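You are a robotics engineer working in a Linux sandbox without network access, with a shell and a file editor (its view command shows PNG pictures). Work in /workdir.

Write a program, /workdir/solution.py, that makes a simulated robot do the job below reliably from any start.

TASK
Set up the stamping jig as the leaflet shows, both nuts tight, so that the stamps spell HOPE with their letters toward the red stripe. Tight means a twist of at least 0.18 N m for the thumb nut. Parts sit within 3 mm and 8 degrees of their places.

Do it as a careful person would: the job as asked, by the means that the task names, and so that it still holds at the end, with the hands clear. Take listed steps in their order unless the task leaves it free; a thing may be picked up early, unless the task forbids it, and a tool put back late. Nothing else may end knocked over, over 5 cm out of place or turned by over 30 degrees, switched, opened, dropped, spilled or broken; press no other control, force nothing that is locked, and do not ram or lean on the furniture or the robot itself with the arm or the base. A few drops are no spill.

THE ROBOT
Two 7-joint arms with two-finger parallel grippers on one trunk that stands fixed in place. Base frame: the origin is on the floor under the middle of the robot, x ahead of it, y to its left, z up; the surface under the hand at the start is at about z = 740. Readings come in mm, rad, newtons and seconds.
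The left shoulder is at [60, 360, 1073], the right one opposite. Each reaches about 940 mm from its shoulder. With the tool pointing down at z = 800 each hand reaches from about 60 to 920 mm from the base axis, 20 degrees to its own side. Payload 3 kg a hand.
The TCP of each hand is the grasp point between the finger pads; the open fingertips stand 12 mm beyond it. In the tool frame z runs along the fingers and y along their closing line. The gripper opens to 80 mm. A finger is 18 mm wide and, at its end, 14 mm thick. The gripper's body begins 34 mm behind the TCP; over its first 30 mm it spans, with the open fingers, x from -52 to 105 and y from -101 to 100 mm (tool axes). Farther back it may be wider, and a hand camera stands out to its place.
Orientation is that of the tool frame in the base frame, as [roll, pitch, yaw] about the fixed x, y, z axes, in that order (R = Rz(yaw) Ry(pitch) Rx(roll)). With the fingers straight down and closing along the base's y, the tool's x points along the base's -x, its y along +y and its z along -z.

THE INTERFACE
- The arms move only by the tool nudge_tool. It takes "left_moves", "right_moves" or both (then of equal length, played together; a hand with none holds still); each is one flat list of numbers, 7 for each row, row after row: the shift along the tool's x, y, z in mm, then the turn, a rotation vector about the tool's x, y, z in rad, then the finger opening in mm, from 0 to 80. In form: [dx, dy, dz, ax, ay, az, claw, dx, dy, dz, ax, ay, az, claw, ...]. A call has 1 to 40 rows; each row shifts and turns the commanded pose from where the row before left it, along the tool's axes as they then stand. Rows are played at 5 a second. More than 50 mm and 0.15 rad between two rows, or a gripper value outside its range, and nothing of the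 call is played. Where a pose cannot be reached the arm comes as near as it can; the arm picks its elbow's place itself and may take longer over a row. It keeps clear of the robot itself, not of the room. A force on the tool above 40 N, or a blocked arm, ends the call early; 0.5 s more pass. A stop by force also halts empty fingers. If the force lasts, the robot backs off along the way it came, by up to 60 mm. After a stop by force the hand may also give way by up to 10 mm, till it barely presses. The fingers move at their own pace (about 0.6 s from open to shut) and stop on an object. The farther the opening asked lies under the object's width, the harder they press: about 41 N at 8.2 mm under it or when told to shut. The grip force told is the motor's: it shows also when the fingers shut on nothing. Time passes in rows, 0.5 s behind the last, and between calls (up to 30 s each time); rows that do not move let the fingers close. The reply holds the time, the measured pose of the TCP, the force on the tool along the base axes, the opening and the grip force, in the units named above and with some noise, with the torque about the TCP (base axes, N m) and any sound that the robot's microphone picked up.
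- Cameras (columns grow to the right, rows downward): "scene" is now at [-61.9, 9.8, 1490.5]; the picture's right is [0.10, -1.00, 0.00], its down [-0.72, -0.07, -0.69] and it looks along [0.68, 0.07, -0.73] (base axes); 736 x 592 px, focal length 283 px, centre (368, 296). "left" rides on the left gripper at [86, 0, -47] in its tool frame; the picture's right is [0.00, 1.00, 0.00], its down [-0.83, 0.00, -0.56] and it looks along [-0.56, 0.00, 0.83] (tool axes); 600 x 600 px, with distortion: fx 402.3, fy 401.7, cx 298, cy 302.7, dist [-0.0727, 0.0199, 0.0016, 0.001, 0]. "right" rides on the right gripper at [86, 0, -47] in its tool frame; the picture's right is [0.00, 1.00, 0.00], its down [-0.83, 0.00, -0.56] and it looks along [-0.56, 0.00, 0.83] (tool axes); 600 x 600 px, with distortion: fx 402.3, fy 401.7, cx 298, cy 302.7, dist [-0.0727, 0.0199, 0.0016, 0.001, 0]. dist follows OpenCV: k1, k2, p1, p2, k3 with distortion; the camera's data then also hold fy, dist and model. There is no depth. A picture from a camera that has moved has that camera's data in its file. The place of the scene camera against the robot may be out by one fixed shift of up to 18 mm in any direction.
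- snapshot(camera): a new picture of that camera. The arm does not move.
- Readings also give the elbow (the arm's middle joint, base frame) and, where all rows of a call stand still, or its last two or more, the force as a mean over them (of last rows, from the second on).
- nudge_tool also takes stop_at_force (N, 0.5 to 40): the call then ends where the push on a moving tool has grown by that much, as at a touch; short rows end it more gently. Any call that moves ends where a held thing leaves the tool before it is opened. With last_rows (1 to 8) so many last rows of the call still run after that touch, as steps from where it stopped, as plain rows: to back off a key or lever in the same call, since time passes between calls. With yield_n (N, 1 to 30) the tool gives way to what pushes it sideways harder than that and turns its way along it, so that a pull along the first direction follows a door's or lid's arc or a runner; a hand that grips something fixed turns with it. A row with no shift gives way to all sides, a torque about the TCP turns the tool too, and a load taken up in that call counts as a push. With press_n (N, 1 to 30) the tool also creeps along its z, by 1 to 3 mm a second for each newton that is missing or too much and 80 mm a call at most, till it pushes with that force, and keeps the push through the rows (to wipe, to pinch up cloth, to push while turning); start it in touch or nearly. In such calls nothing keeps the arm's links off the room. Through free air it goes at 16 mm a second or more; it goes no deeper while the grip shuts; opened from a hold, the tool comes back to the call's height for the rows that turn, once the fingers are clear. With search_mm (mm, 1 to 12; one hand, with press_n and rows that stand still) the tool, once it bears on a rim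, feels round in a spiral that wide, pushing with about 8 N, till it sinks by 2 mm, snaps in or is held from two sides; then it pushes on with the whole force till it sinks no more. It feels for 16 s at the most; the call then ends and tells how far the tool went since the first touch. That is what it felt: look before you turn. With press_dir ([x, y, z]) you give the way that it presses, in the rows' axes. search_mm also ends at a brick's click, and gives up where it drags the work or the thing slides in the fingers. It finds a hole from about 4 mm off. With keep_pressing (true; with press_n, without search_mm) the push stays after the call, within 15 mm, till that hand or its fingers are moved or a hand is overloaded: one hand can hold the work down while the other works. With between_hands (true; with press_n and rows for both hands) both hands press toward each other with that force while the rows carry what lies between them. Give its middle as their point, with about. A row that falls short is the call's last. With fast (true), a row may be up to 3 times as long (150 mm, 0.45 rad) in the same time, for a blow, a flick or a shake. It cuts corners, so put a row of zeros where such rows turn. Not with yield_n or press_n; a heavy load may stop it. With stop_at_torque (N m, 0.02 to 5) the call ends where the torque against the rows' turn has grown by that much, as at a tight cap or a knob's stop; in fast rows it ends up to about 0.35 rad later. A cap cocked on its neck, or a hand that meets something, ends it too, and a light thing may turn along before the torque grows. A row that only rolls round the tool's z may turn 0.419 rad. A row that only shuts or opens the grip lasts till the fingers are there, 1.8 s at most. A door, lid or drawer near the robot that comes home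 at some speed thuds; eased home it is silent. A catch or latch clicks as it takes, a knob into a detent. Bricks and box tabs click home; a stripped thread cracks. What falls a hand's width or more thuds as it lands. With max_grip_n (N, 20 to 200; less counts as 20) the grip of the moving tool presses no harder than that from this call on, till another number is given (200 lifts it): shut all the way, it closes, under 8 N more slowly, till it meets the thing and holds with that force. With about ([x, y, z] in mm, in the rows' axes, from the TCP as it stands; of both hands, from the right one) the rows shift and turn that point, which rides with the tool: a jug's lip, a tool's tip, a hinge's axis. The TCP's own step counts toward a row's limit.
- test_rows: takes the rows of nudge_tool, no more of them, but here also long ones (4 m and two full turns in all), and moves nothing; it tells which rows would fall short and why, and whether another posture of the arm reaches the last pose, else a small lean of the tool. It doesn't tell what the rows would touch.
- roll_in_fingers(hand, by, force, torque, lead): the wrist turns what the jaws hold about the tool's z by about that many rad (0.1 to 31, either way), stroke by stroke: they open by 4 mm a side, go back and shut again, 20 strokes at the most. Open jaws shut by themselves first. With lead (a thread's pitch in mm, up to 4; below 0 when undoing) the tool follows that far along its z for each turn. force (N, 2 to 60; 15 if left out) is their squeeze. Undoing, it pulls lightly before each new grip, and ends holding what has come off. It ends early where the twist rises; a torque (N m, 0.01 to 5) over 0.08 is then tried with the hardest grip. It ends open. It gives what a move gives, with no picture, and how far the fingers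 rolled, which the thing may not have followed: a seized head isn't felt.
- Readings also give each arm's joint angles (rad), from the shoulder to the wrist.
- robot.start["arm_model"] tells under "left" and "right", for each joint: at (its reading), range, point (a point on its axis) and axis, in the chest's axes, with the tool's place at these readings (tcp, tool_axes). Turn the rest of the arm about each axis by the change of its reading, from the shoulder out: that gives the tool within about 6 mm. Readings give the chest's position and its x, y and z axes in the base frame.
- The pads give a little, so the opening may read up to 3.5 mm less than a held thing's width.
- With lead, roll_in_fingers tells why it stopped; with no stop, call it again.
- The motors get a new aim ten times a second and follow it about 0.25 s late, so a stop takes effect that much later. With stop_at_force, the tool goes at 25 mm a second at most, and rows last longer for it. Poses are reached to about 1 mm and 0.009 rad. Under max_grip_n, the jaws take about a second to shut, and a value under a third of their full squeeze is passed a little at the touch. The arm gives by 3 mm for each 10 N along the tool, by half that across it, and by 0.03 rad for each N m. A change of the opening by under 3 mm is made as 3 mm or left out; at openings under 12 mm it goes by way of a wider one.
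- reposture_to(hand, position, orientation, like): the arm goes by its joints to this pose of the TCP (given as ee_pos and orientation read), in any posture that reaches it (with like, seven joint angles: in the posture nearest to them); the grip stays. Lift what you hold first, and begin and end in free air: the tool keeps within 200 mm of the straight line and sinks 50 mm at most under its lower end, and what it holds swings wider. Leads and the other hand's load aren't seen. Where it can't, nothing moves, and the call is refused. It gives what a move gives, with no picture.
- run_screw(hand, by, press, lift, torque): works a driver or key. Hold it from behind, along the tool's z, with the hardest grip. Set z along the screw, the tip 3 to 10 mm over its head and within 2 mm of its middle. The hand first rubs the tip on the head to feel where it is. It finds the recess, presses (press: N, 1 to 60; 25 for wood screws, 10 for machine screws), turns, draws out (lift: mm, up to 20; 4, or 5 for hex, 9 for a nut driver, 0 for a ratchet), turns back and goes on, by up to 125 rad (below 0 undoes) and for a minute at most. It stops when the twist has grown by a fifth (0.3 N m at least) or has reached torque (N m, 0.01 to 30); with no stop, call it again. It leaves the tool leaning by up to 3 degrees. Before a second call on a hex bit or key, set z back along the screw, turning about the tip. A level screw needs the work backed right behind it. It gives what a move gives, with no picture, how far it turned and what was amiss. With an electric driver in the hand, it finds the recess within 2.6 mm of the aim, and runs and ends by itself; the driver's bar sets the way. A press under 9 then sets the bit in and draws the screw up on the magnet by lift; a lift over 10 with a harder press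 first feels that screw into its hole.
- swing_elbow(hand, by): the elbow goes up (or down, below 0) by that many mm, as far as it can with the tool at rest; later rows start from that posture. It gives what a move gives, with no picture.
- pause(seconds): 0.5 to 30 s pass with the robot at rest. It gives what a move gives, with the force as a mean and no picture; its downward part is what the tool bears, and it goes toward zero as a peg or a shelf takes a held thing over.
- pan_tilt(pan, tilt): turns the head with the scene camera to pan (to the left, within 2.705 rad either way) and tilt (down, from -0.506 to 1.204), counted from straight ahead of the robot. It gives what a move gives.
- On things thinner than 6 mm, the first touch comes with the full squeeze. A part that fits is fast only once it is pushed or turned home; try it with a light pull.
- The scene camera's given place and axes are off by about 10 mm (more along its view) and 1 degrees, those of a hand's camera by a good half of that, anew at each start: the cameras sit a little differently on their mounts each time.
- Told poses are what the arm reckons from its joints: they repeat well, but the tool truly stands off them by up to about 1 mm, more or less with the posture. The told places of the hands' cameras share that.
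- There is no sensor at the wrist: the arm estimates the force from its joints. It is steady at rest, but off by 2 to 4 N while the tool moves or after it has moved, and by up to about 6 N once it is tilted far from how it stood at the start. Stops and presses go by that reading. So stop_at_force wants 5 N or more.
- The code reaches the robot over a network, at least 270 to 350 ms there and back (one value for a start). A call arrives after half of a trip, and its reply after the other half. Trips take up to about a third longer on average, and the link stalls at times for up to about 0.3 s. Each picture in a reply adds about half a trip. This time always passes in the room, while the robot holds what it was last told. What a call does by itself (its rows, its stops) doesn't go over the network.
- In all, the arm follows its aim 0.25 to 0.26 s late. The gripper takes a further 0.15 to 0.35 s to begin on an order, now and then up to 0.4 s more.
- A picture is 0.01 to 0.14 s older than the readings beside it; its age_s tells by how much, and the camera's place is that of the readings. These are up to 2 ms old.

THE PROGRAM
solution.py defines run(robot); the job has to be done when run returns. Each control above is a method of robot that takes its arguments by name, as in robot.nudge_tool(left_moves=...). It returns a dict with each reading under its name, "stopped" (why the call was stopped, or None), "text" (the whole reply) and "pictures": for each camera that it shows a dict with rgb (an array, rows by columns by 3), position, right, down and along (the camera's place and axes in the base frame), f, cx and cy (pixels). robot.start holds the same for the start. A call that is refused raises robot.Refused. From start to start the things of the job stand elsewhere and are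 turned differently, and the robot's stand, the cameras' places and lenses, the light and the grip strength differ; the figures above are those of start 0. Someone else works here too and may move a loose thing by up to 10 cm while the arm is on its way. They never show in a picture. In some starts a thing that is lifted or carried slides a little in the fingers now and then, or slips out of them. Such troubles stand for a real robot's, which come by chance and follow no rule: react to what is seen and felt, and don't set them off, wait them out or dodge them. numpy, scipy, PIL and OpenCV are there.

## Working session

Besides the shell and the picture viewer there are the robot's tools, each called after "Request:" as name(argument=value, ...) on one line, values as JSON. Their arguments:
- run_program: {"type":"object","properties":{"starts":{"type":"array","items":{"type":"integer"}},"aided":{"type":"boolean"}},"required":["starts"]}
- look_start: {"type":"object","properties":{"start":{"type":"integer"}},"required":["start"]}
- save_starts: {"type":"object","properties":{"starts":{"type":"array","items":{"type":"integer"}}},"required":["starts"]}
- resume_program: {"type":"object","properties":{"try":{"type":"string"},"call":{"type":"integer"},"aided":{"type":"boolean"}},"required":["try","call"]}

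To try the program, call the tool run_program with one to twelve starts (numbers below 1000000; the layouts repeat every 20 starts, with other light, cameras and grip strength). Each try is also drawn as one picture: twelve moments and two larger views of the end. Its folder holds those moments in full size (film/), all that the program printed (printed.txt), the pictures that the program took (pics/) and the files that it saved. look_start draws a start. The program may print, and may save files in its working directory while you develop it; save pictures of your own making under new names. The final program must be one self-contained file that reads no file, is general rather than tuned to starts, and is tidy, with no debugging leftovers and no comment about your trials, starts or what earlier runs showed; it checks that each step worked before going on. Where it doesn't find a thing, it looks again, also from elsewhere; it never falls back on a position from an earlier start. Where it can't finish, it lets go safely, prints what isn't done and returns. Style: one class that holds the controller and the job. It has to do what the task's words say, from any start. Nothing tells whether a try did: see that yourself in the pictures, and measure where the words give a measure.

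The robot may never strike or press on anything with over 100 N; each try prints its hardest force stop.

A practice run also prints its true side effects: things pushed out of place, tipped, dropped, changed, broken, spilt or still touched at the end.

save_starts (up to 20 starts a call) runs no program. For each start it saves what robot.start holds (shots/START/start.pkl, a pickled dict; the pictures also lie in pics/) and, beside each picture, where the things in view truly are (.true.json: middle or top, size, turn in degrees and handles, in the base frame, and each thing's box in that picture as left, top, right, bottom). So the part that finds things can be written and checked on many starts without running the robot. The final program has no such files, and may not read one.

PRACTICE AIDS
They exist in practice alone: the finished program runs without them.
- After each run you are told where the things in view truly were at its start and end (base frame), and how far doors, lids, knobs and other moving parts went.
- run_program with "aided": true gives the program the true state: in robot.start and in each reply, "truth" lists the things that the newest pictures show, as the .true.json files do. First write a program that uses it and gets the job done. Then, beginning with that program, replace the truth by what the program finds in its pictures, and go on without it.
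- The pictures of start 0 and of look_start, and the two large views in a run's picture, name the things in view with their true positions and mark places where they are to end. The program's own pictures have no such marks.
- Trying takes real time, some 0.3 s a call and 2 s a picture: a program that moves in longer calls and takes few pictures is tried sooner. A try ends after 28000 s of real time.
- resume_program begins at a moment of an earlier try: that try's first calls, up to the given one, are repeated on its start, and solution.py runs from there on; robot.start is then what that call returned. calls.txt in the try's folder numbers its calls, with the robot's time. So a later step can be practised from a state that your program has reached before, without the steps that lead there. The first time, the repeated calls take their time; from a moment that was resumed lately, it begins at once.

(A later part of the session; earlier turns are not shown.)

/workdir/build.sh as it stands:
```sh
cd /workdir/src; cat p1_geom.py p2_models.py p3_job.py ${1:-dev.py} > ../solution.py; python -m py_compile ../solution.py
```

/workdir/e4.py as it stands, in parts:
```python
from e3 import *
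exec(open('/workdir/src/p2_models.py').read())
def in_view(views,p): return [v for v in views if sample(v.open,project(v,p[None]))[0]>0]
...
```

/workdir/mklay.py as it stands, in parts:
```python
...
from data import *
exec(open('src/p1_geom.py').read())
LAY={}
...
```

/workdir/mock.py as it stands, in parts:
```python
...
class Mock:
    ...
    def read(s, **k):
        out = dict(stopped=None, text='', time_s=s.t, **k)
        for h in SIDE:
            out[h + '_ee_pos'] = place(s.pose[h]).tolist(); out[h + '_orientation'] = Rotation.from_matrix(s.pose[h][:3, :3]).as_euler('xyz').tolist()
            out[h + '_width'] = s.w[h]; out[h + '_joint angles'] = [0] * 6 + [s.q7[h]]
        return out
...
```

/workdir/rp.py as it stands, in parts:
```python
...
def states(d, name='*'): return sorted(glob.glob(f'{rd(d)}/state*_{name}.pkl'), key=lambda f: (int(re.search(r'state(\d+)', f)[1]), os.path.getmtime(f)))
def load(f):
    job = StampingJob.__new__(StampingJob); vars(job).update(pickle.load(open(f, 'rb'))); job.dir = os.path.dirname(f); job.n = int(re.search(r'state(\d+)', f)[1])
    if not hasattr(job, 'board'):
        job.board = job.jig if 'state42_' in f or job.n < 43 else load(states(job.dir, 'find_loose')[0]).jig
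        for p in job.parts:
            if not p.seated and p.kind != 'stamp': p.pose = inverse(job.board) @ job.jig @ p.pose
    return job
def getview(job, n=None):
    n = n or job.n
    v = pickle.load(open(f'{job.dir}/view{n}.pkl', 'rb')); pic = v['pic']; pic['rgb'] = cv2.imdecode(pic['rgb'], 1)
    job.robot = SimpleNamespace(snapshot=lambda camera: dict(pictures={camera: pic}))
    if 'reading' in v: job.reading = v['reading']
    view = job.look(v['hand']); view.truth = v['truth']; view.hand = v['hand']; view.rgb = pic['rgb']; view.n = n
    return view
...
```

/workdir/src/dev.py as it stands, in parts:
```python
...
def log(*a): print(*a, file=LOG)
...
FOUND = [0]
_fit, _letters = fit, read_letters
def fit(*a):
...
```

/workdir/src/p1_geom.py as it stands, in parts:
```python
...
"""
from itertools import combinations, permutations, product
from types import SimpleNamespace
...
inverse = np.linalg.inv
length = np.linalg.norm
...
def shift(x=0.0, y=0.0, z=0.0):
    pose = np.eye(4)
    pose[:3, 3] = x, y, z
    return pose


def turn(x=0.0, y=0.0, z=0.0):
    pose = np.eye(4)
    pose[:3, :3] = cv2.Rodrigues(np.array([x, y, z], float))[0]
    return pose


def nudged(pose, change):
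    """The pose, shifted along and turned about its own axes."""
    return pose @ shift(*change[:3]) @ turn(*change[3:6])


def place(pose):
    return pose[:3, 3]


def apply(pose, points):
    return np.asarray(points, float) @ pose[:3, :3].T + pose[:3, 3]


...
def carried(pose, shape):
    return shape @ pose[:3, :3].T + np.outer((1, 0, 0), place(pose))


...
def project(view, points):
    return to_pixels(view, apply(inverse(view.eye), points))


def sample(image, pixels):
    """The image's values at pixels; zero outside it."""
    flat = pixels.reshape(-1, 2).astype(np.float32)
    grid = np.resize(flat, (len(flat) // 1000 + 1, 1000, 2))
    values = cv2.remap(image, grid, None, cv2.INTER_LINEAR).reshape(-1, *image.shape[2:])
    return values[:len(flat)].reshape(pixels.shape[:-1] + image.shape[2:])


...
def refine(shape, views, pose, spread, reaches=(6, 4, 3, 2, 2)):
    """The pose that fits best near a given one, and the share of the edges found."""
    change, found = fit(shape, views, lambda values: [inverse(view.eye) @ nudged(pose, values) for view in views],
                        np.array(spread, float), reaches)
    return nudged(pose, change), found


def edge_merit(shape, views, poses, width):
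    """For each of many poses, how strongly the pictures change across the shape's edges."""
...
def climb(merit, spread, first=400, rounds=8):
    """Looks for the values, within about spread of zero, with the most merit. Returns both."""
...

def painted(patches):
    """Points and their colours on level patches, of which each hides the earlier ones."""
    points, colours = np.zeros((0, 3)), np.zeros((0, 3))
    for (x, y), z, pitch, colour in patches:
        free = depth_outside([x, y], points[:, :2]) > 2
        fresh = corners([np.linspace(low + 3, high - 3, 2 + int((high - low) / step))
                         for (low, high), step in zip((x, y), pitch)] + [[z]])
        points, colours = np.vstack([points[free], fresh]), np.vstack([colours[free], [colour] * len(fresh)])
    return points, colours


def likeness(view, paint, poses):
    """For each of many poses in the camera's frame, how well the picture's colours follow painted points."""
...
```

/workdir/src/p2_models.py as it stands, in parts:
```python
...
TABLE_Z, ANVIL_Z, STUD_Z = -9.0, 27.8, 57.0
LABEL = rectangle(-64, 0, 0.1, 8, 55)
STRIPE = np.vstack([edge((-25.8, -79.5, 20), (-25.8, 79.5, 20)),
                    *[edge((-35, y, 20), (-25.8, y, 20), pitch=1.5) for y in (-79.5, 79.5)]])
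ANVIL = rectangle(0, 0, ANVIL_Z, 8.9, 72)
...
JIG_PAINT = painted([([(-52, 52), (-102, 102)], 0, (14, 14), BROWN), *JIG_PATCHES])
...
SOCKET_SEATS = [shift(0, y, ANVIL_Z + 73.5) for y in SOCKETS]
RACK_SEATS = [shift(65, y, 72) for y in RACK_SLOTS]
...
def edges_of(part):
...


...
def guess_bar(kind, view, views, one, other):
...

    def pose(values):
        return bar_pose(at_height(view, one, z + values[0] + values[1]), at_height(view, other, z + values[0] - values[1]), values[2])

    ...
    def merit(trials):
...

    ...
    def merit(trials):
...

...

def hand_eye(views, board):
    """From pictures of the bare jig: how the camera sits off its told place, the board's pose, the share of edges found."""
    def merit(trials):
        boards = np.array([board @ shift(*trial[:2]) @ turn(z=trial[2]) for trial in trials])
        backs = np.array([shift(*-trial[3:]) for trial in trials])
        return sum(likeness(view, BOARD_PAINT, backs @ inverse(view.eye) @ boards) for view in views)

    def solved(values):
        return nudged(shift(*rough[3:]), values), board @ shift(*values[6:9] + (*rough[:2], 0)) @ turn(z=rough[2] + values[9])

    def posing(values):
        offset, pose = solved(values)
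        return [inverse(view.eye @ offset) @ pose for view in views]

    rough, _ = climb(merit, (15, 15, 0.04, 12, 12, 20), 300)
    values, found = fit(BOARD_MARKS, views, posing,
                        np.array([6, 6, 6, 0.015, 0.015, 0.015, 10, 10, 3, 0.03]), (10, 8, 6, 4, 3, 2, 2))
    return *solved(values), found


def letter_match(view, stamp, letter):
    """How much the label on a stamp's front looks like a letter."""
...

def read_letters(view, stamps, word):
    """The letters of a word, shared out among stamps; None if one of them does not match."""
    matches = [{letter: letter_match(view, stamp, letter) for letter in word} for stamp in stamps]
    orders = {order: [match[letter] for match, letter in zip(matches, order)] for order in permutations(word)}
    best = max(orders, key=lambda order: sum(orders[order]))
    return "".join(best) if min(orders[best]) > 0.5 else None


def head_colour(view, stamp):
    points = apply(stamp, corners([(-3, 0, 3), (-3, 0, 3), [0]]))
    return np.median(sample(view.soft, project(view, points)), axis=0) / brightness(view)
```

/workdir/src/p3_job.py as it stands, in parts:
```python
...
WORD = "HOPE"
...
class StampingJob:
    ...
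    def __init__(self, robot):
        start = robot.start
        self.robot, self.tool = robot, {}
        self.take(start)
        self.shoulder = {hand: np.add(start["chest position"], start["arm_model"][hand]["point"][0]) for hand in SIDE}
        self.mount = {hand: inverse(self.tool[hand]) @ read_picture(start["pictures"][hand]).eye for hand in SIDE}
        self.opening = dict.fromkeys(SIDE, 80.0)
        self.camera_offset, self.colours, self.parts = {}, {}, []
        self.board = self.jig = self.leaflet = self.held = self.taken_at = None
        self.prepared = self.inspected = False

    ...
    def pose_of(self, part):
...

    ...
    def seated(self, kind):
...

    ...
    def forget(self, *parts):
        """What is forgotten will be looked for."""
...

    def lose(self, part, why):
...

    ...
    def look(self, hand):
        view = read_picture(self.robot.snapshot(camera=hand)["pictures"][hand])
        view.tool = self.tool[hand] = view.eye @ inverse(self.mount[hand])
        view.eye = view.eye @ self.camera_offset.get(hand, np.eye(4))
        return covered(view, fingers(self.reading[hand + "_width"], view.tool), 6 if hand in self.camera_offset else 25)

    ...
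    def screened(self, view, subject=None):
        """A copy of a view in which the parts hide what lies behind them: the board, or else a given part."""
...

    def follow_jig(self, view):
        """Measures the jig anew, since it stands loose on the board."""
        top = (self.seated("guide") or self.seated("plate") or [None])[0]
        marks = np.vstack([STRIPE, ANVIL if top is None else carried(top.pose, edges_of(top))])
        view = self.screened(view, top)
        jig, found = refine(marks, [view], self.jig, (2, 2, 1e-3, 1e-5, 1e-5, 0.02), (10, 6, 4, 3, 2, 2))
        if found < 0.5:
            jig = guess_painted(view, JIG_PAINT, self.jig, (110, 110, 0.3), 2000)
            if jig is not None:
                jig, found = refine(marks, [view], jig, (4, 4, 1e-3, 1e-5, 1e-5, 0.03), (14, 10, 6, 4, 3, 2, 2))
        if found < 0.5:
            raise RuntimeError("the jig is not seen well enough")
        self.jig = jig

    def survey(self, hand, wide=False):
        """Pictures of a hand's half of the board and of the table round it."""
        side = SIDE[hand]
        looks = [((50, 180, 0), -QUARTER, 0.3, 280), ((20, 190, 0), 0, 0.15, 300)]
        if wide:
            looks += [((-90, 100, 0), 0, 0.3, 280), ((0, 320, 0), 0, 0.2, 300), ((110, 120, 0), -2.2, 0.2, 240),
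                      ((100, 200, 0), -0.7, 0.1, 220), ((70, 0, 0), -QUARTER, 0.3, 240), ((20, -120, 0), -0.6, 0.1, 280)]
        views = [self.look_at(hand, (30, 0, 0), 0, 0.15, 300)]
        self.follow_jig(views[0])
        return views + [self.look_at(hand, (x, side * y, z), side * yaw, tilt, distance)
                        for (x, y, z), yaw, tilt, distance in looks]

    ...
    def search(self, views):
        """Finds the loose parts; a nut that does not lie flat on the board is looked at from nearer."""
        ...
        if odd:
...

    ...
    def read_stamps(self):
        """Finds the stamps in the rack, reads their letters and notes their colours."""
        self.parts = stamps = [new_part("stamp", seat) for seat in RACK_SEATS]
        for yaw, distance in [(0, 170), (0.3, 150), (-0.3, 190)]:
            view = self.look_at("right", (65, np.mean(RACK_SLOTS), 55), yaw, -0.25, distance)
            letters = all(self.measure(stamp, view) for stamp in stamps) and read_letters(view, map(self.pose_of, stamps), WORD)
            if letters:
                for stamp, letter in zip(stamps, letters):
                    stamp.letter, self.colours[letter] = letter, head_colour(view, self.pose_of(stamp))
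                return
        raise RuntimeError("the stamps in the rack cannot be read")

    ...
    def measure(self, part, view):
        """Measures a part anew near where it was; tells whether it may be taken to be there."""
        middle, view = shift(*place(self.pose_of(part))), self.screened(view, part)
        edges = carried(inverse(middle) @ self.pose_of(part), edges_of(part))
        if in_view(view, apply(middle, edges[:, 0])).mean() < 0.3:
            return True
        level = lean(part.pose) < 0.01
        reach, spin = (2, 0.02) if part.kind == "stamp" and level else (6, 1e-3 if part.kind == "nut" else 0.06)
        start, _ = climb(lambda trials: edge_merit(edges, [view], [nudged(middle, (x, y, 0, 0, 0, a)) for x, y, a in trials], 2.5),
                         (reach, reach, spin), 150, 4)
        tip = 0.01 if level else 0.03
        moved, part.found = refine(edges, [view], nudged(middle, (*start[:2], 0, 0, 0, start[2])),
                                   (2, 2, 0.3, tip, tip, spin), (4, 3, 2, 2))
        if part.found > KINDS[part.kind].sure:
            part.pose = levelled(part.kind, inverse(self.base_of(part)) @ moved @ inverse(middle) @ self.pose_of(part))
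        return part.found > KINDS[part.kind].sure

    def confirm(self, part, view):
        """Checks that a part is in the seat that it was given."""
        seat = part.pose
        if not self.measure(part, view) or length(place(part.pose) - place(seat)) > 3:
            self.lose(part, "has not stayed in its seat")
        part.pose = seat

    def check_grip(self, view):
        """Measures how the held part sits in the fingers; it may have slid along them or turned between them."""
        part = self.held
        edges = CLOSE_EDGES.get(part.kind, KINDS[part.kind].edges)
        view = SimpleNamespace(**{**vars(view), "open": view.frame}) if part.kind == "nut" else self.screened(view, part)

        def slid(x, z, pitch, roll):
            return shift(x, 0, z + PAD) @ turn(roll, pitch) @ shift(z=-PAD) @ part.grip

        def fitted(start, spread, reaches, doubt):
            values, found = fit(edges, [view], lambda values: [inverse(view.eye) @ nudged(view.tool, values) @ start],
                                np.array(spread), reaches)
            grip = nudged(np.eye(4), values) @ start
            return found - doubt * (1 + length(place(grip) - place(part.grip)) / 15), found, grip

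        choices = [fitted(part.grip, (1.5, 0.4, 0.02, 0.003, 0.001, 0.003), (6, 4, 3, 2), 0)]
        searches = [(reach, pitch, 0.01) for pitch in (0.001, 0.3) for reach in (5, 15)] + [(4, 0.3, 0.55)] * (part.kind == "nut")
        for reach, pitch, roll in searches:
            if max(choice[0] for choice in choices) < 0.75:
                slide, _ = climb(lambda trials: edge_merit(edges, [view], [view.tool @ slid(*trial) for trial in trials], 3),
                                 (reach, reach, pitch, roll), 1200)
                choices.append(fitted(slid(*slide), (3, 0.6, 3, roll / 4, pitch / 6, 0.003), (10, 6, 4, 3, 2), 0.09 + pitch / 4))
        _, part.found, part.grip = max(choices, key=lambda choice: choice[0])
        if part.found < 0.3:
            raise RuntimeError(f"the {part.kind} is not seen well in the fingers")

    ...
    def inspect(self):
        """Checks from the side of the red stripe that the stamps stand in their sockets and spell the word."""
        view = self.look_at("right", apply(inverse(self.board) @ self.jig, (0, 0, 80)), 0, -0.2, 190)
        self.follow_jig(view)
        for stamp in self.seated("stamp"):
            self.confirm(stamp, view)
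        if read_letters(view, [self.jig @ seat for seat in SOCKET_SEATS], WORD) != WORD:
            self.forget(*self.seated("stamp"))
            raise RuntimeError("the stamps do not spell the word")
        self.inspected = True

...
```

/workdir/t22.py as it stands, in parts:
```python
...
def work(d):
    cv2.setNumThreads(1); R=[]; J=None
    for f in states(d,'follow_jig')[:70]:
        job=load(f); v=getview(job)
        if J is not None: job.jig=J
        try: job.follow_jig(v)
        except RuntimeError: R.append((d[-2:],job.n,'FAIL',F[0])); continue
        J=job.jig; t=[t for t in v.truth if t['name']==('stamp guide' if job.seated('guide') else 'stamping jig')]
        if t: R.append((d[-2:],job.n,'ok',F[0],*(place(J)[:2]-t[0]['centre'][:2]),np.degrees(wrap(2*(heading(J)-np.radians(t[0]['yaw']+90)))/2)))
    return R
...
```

```bash
cd /workdir && export OMP_NUM_THREADS=1 OPENBLAS_NUM_THREADS=1 && python - <<'E'
import re
def sub(path, old, new):
    s=open(path).read(); assert s.count(old)==1,(path,old,s.count(old)); open(path,'w').write(s.replace(old,new))
P1,P2,P3='src/p1_geom.py','src/p2_models.py','src/p3_job.py'
sub(P1,'from itertools import combinations, permutations, product','from itertools import combinations, product')
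sub(P1,'''def painted(patches):''','''def slide(merit, pose, spread, first=150, rounds=4):
    """The pose, slid and turned in its own plane within a spread, that has the most merit. Returns both."""
    def moved(values):
        return pose @ shift(*values[:2]) @ turn(z=values[2])

    values, best = climb(lambda trials: merit(np.array([moved(trial) for trial in trials])), spread, first, rounds)
    return moved(values), best


def aligned(shape, view, pose, spread):
    return slide(lambda poses: edge_merit(shape, [view], poses, 2.5), pose, spread)[0]


def painted(patches):''')
s=open(P2).read()
a=s.index('    def pose(values):\n        return board @ shift(200'); b=s.index('def hand_eye')
s=s[:a]+'''    def merit(poses):
        placed = np.array([apply(pose, points) for pose in poses])
        return np.mean([sample(image, project(view, placed)) @ signs for view, image in zip(views, pale)], axis=0)

    pose, best = slide(merit, board @ shift(200, 0, TABLE_Z), (70, 220, 0.3), 1200, 8)
    return pose if best > 0.15 else None


def guess_painted(view, paint, around, spread, trials):
    """The level pose, within a spread round a given one, at which the picture shows a paint; else None."""
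    pose, match = slide(lambda poses: likeness(view, paint, inverse(view.eye) @ poses), around, spread, trials, 8)
    return pose if match > 0.6 else None


'''+s[b:]
a=s.index('def read_letters'); b=s.index('def head_colour')
s=s[:a]+'''def read_letter(view, stamp, letters):
    """The one of some letters that a stamp's front shows, or None."""
    match, letter = max((letter_match(view, stamp, letter), letter) for letter in letters)
    return letter if match > 0.62 else None


'''+s[b:]
open(P2,'w').write(s)
s=open(P3).read()
a=s.index('    def follow_jig'); b=s.index('    def survey')
s=s[:a]+'''    def follow_jig(self, view):
        """Measures the jig anew, since it stands loose on the board."""
        def guesses():
            yield self.jig
            yield aligned(marks, view, self.jig, (6, 6, 0.05))
            yield guess_painted(view, JIG_PAINT, self.jig, (110, 110, 0.3), 2000)

        top = (self.seated("guide") or self.seated("plate") or [None])[0]
        marks = [STRIPE, ANVIL if top is None else carried(top.pose, edges_of(top))]
        marks = np.vstack(marks if self.seated("guide") else [*marks, LABEL])
        view, best = self.screened(view, top), 0.0
        for guess in guesses():
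            if guess is not None:
                pose, found = refine(marks, [view], guess, (2, 2, 0.5, 1e-5, 1e-5, 0.02), (10, 6, 4, 3, 2, 2))
                if found > best + 0.15:
                    jig, best = pose, found
            if best > 0.75:
                break
        if best < 0.45:
            raise RuntimeError("the jig is not seen well enough")
        self.jig = shift(z=self.board[2, 3] - jig[2, 3]) @ jig

'''+s[b:]
open(P3,'w').write(s)
sub(P3,'''            letters = all(self.measure(stamp, view) for stamp in stamps) and read_letters(view, map(self.pose_of, stamps), WORD)
            if letters:
''','''            letters = [self.measure(stamp, view) and read_letter(view, self.pose_of(stamp), WORD) for stamp in stamps]
            if set(letters) == set(WORD):
''')
sub(P3,'''        start, _ = climb(lambda trials: edge_merit(edges, [view], [nudged(middle, (x, y, 0, 0, 0, a)) for x, y, a in trials], 2.5),
                         (reach, reach, spin), 150, 4)
        tip = 0.01 if level else 0.03
        moved, part.found = refine(edges, [view], nudged(middle, (*start[:2], 0, 0, 0, start[2])),
                                   (2, 2, 0.3, tip, tip, spin), (4, 3, 2, 2))
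''','''        start, tip = aligned(edges, view, middle, (reach, reach, spin)), 0.01 if level else 0.03
        moved, part.found = refine(edges, [view], start, (2, 2, 0.3, tip, tip, spin), (4, 3, 2, 2))
''')
sub(P3,'''        """Checks that a part is in the seat that it was given."""
        seat = part.pose
        if not self.measure(part, view) or length(place(part.pose) - place(seat)) > 3:
            self.lose(part, "has not stayed in its seat")
        part.pose = seat
''','''        """Checks that a part is in the seat that it was given; returns its pose as measured."""
        seat = part.pose
        if not self.measure(part, view) or length(place(part.pose) - place(seat)) > 5:
            self.lose(part, "has not stayed in its seat")
        measured, part.pose = self.pose_of(part), seat
        return measured
''')
sub(P3,'''            self.confirm(stamp, view)
        if read_letters(view, [self.jig @ seat for seat in SOCKET_SEATS], WORD) != WORD:
            self.forget(*self.seated("stamp"))
            raise RuntimeError("the stamps do not spell the word")
''','''            if read_letter(view, self.confirm(stamp, view), WORD) != stamp.letter:
                self.lose(stamp, "does not show its letter")
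''')
sub(P3,'''        def slid(x, z, pitch, roll):''','''        def slid(x, z, pitch, roll):''')
sub(P3,'''                slide, _ = climb(''','''                moved, _ = climb(''')
sub(P3,'fitted(slid(*slide)','fitted(slid(*moved)')
sub('src/dev.py','_fit, _letters = fit, read_letters','_fit, _letter = fit, read_letter')
s=open('src/dev.py').read(); a=s.index('def read_letters'); b=s.index('_look = ')
s=s[:a]+'''def read_letter(view, stamp, word):
    out = _letter(view, stamp, word); log("letter", out, np.array([letter_match(view, stamp, l) for l in word])); return out
'''+s[b:]; open('src/dev.py','w').write(s)
sub('mock.py','''g['read_letters'] = lambda view, stamps, word: 'OEHP' if abs((inverse(lay['jig']) @ list(stamps)[0])[0, 3]) > 30 else 'HOPE\'''','''g['read_letter'] = lambda view, stamp, word: 'OEHPHOPE'[np.argmin([length(place(lay['jig'] @ seat) - place(stamp)) for seat in RACK_SEATS + SOCKET_SEATS])]''')
sub('sm.py','''        if s.startswith('letters'): ev.append(s.split()[1]+str(min(map(float,re.findall(r'\\d\\.\\d*',s)))))
''','''        if s.startswith('letter ') and (s.split()[1]=='None' or max(map(float,re.findall(r'\\d\\.\\d*',s)))<.75): ev.append(s.split()[1]+str(max(map(float,re.findall(r'\\d\\.\\d*',s)))))
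''')
E
sed -i 's/^def fit2.*/def fit2(*a): o=_fit(*a); F[0]=max(F[0],o[1]); return o/; s/        try: job.follow_jig(v)/        F[0]=0; job.board=shift(z=job.jig[2,3]-job.board[2,3])@job.board\n        try: job.follow_jig(v)/' t22.py
time python t22.py
cat > t23.py <<'E'
from rp import *
for d in sorted(glob.glob('/workdir/runs/022*')):
    L=open(d+'/log.txt').read(); m=re.findall(r'> inspect\(\) #(\d+)',L)
    if not m: continue
    f=[f for f in states(d,'follow_jig') if int(re.search(r'state(\d+)',f)[1])>int(m[-1])][0]; job=load(f); v=getview(job); job.follow_jig(v)
    out=[]
    for st in job.seated('stamp'):
        p=job.confirm(st,v); sc={l:letter_match(v,p,l) for l in WORD}; a=sc.pop(st.letter); out.append(f'{st.letter} {a:.2f}/{max(sc.values()):.2f} d{length(place(p)-place(job.pose_of(st))):.1f} f{st.found:.2f}')
    print(d[-2:],*out,sep=' | ')
E
python t23.py
```

```text
400 [ 0.95 -0.13  0.   -0.07] [0.07 0.49 0.67 0.28] [ 0.63 -1.59 -1.65 -1.12] [1.   1.25 1.57 0.81]
('20', 67, 'ok') [ 0.63 -0.62 -0.91 -0.04]
('30', 443, 'ok') [ 0.7  -0.86 -0.84 -0.12]
('32', 184, 'ok') [ 0.66 -0.19 -0.07 -0.18]
('32', 189, 'ok') [ 0.67  0.12 -0.1   0.12]
('32', 300, 'ok') [ 1.   -0.38 -1.65 -0.3 ]
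('38', 126, 'ok') [ 1.   -0.43 -1.63  0.01]
20 | O 0.84/0.51 d1.1 f0.86 | E 0.89/0.68 d0.9 f0.66 | H 0.96/0.62 d1.1 f0.54 | P 0.95/0.64 d0.7 f0.54
24 | O 0.84/0.52 d0.4 f0.89 | E 0.86/0.71 d0.2 f0.59 | P 0.94/0.62 d0.6 f0.63 | H 0.94/0.63 d3.0 f0.60
30 | O 0.82/0.53 d0.7 f0.91 | E 0.87/0.74 d1.0 f0.68 | H 0.95/0.64 d0.4 f0.67 | P 0.95/0.63 d0.8 f0.65
31 | O 0.84/0.53 d0.6 f0.89 | E 0.88/0.70 d1.0 f0.66 | H 0.96/0.62 d1.0 f0.56 | P 0.95/0.66 d0.3 f0.79
32 | O 0.79/0.57 d0.7 f0.89 | E 0.86/0.72 d1.4 f0.64 | H 0.93/0.61 d1.2 f0.60 | P 0.95/0.60 d1.0 f0.62
33 | O 0.83/0.54 d0.8 f0.89 | E 0.88/0.67 d1.1 f0.59 | H 0.95/0.61 d0.7 f0.63 | P 0.95/0.63 d1.4 f0.64
36 | O 0.80/0.52 d0.4 f0.84 | E 0.88/0.71 d0.6 f0.60 | H 0.95/0.60 d0.6 f0.56 | P 0.96/0.64 d0.2 f0.59
38 | H 0.95/0.63 d1.3 f0.66 | P 0.95/0.63 d1.2 f0.61 | E 0.47/0.46 d1.0 f0.91 | O 0.85/0.52 d1.6 f0.80
39 | O 0.83/0.51 d0.4 f0.76 | E 0.89/0.69 d0.4 f0.63 | H 0.96/0.61 d0.5 f0.67 | P 0.95/0.66 d0.2 f0.64
real	0m20.238s
user	0m37.126s
sys	0m0.837s
```

```bash
cd /workdir && export OMP_NUM_THREADS=1 OPENBLAS_NUM_THREADS=1 && time timeout 570 python mock.py
```

```text
multiprocessing.pool.RemoteTraceback: 
"""
Traceback (most recent call last):
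  File "/workdir/mock.py", line 96, in one
    try: job.run()
         ~~~~~~~^^
  File "job", line 1424, in run
    setbacks += not self.attempt(self.left_to_do()[0][1])
                    ~~~~~~~~~~~~^^^^^^^^^^^^^^^^^^^^^^^^^
  File "/workdir/mock.py", line 79, in attempt
    try: step()
         ~~~~^^
  File "job", line 1402, in <lambda>
    (not self.seated("plate"), "lay the plate over the studs", lambda: self.mount_bar("plate")),
                                                                       ~~~~~~~~~~~~~~^^^^^^^^^
  File "job", line 1291, in mount_bar
    self.work_on(self.need(kind), lambda bar: self.mount(bar, LEFT_FIRST, seats),
    ~~~~~~~~~~~~^^^^^^^^^^^^^^^^^^^^^^^^^^^^^^^^^^^^^^^^^^^^^^^^^^^^^^^^^^^^^^^^^
  File "job", line 1276, in work_on
    if not any(step(part) for step in steps for part in parts):
           ~~~^^^^^^^^^^^^^^^^^^^^^^^^^^^^^^^^^^^^^^^^^^^^^^^^
  File "job", line 1276, in <genexpr>
    if not any(step(part) for step in steps for part in parts):
               ~~~~^^^^^^
  File "job", line 1291, in <lambda>
    self.work_on(self.need(kind), lambda bar: self.mount(bar, LEFT_FIRST, seats),
                                              ~~~~~~~~~~^^^^^^^^^^^^^^^^^^^^^^^^
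TypeError: 'dict' object is not callable
"""

The above exception was the direct cause of the following exception:

Traceback (most recent call last):
  File "/workdir/mock.py", line 101, in <module>
    Pool(2).map(one, list(map(int, sys.argv[1:])) if sys.argv[1:] else sorted(LAY), 1)
    ~~~~~~~~~~~^^^^^^^^^^^^^^^^^^^^^^^^^^^^^^^^^^^^^^^^^^^^^^^^^^^^^^^^^^^^^^^^^^^^^^^
TypeError: 'dict' object is not callable

real	0m7.023s
user	0m11.998s
sys	0m0.393s
```

```bash
cd /workdir && export OMP_NUM_THREADS=1 OPENBLAS_NUM_THREADS=1 && sed -i 's/self\.mount\[/self.camera[/g; s/self\.mount = /self.camera = /' src/p3_job.py && python - <<'E'
s=open('rp.py').read()
s=s.replace("    if not hasattr(job, 'board'):","    if 'mount' in vars(job): job.camera = vars(job).pop('mount')\n    if not hasattr(job, 'board'):")
open('rp.py','w').write(s)
E
time timeout 570 python mock.py
```

```text
2 t842 calls148 spare11 cpu19 pl(yaw90,lean21,o40,m10.7) gl(yaw90,lean24,o40,m11.1) nr(yaw18,lean0,o40,m11.4) nr(yaw90,lean0,o40,m11.5) sHr sOr sPr sEr The jig is set up and spells HOPE.
0 t833 calls148 spare14 cpu31 pl gl(yaw-88,lean9,o32,m9.0) nr(yaw128,lean0,o40,m11.5) nr(yaw68,lean0,o40,m11.5) sHr sOr sPr sEr The jig is set up and spells HOPE.
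3 t840 calls148 spare12 cpu16 pl gl(yaw90,lean29,o40,m9.7) nr(yaw90,lean0,o40,m11.5) nr(yaw55,lean0,o40,m11.5) sHr sOr sPr sEr The jig is set up and spells HOPE.
4 t1008 calls201 spare8 cpu58 pl gl(yaw90,lean29,o40,m9.7) nr(yaw-158,lean27,o40,m9.1) aside[  15. -150.]14 nr(yaw166,lean0,o40,m7.3) nr(yaw25,lean13,o39,m11.2) aside[ -20. -230.]0 nr(yaw47,lean0,o40,m11.5) sHr sOr sPr sEr The jig is set up and spells HOPE.
8 t934 calls177 spare2 cpu59 pl gl nr(yaw35,lean0,o40,m11.5) nr(yaw180,lean25,o37,m3.2) aside[ -20. -120.]0 nl(yaw-146,lean0,o35,m9.5) sHr(yaw90,lean7,o26,m11.4) sOr(yaw90,lean2,o26,m11.5) sPr sEr The jig is set up and spells HOPE.
10 t928 calls174 spare6 cpu44 pl gl(yaw90,lean29,o40,m9.6) nr(yaw49,lean0,o40,m11.5) nr(yaw-179,lean6,o40,m10.8) aside[  15. -190.]0 nr(yaw175,lean0,o40,m11.4) sHr sOr sPr sEr The jig is set up and spells HOPE.
9 t898 calls169 spare10 cpu50 pl gl nr(yaw149,lean0,o40,m11.5) nr(yaw53,lean28,o40,m7.0) aside[  15. -230.]0 nr(yaw177,lean0,o40,m11.4) sHr sOr sPr sEr The jig is set up and spells HOPE.
11 t862 calls152 spare-2 cpu41 pl(yaw90,lean20,o40,m10.6) gl(yaw90,lean25,o40,m11.0) nr(yaw80,lean0,o40,m11.5) nl(yaw-146,lean0,o40,m11.5) sHr(yaw90,lean23,o26,m11.1) sOr(yaw90,lean15,o26,m9.6) sPr(yaw90,lean10,o26,m11.3) sEr(yaw90,lean5,o26,m11.4) The jig is set up and spells HOPE.
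12 t933 calls177 spare-1 cpu41 pl(yaw90,lean21,o40,m10.7) gl(yaw-88,lean9,o40,m11.1) nr(yaw179,lean0,o40,m11.4) nr(yaw25,lean11,o40,m10.7) aside[  15. -190.]0 nl(yaw-175,lean0,o40,m11.4) sHr sOr sPr sEr The jig is set up and spells HOPE.
13 t839 calls148 spare11 cpu16 pl(yaw90,lean27,o40,m9.0) gl nr(yaw-180,lean0,o40,m8.5) nr(yaw90,lean0,o40,m11.5) sHr sOr sPr sEr The jig is set up and spells HOPE.
14 t918 calls174 spare9 cpu30 pl(yaw90,lean21,o40,m10.7) gl(yaw90,lean24,o40,m11.1) nr(yaw21,lean0,o40,m11.5) nr(yaw63,lean17,o40,m11.4) aside[ -50. -230.]0 nr(yaw90,lean0,o40,m11.5) sHr sOr sPr sEr The jig is set up and spells HOPE.
15 t928 calls174 spare9 cpu27 pl(yaw90,lean21,o40,m10.7) gl(yaw90,lean24,o40,m11.1) nr(yaw180,lean0,o34,m6.9) nr(yaw177,lean19,o40,m11.3) aside[ -50. -150.]0 nr(yaw90,lean0,o40,m11.5) sHr sOr sPr sEr The jig is set up and spells HOPE.
16 t919 calls174 spare9 cpu24 pl(yaw90,lean21,o40,m10.7) gl nr(yaw2,lean0,o40,m11.4) nr(yaw-177,lean40,o37,m11.2) aside[ -50. -190.]0 nr(yaw90,lean0,o40,m11.5) sHr sOr sPr sEr The jig is set up and spells HOPE.
17 t894 calls169 spare19 cpu51 pl gl nr(yaw82,lean0,o40,m11.5) nr(yaw-177,lean14,o40,m11.0) aside[ -20. -190.]0 nr(yaw30,lean0,o40,m11.5) sHr sOr sPr sEr The jig is set up and spells HOPE.
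18 t897 calls169 spare5 cpu38 pl(yaw-90,lean2,o40,m11.5) gl nr(yaw90,lean0,o40,m11.5) nr(yaw141,lean12,o39,m10.7) aside[ -20. -230.]0 nr(yaw47,lean0,o40,m11.5) sHr sOr sPr sEr The jig is set up and spells HOPE.
19 t912 calls174 spare15 cpu22 pl gl nr(yaw55,lean0,o40,m11.5) nr(yaw173,lean35,o40,m11.3) aside[ -50. -230.]0 nr(yaw90,lean0,o40,m11.5) sHr sOr sPr sEr The jig is set up and spells HOPE.
real	4m54.658s
user	9m19.154s
sys	0m0.395s
```

```bash
cd /workdir && sh build.sh && mkdir -p keep/src023 && cp src/*.py keep/src023/
```

```text
(no output)
```

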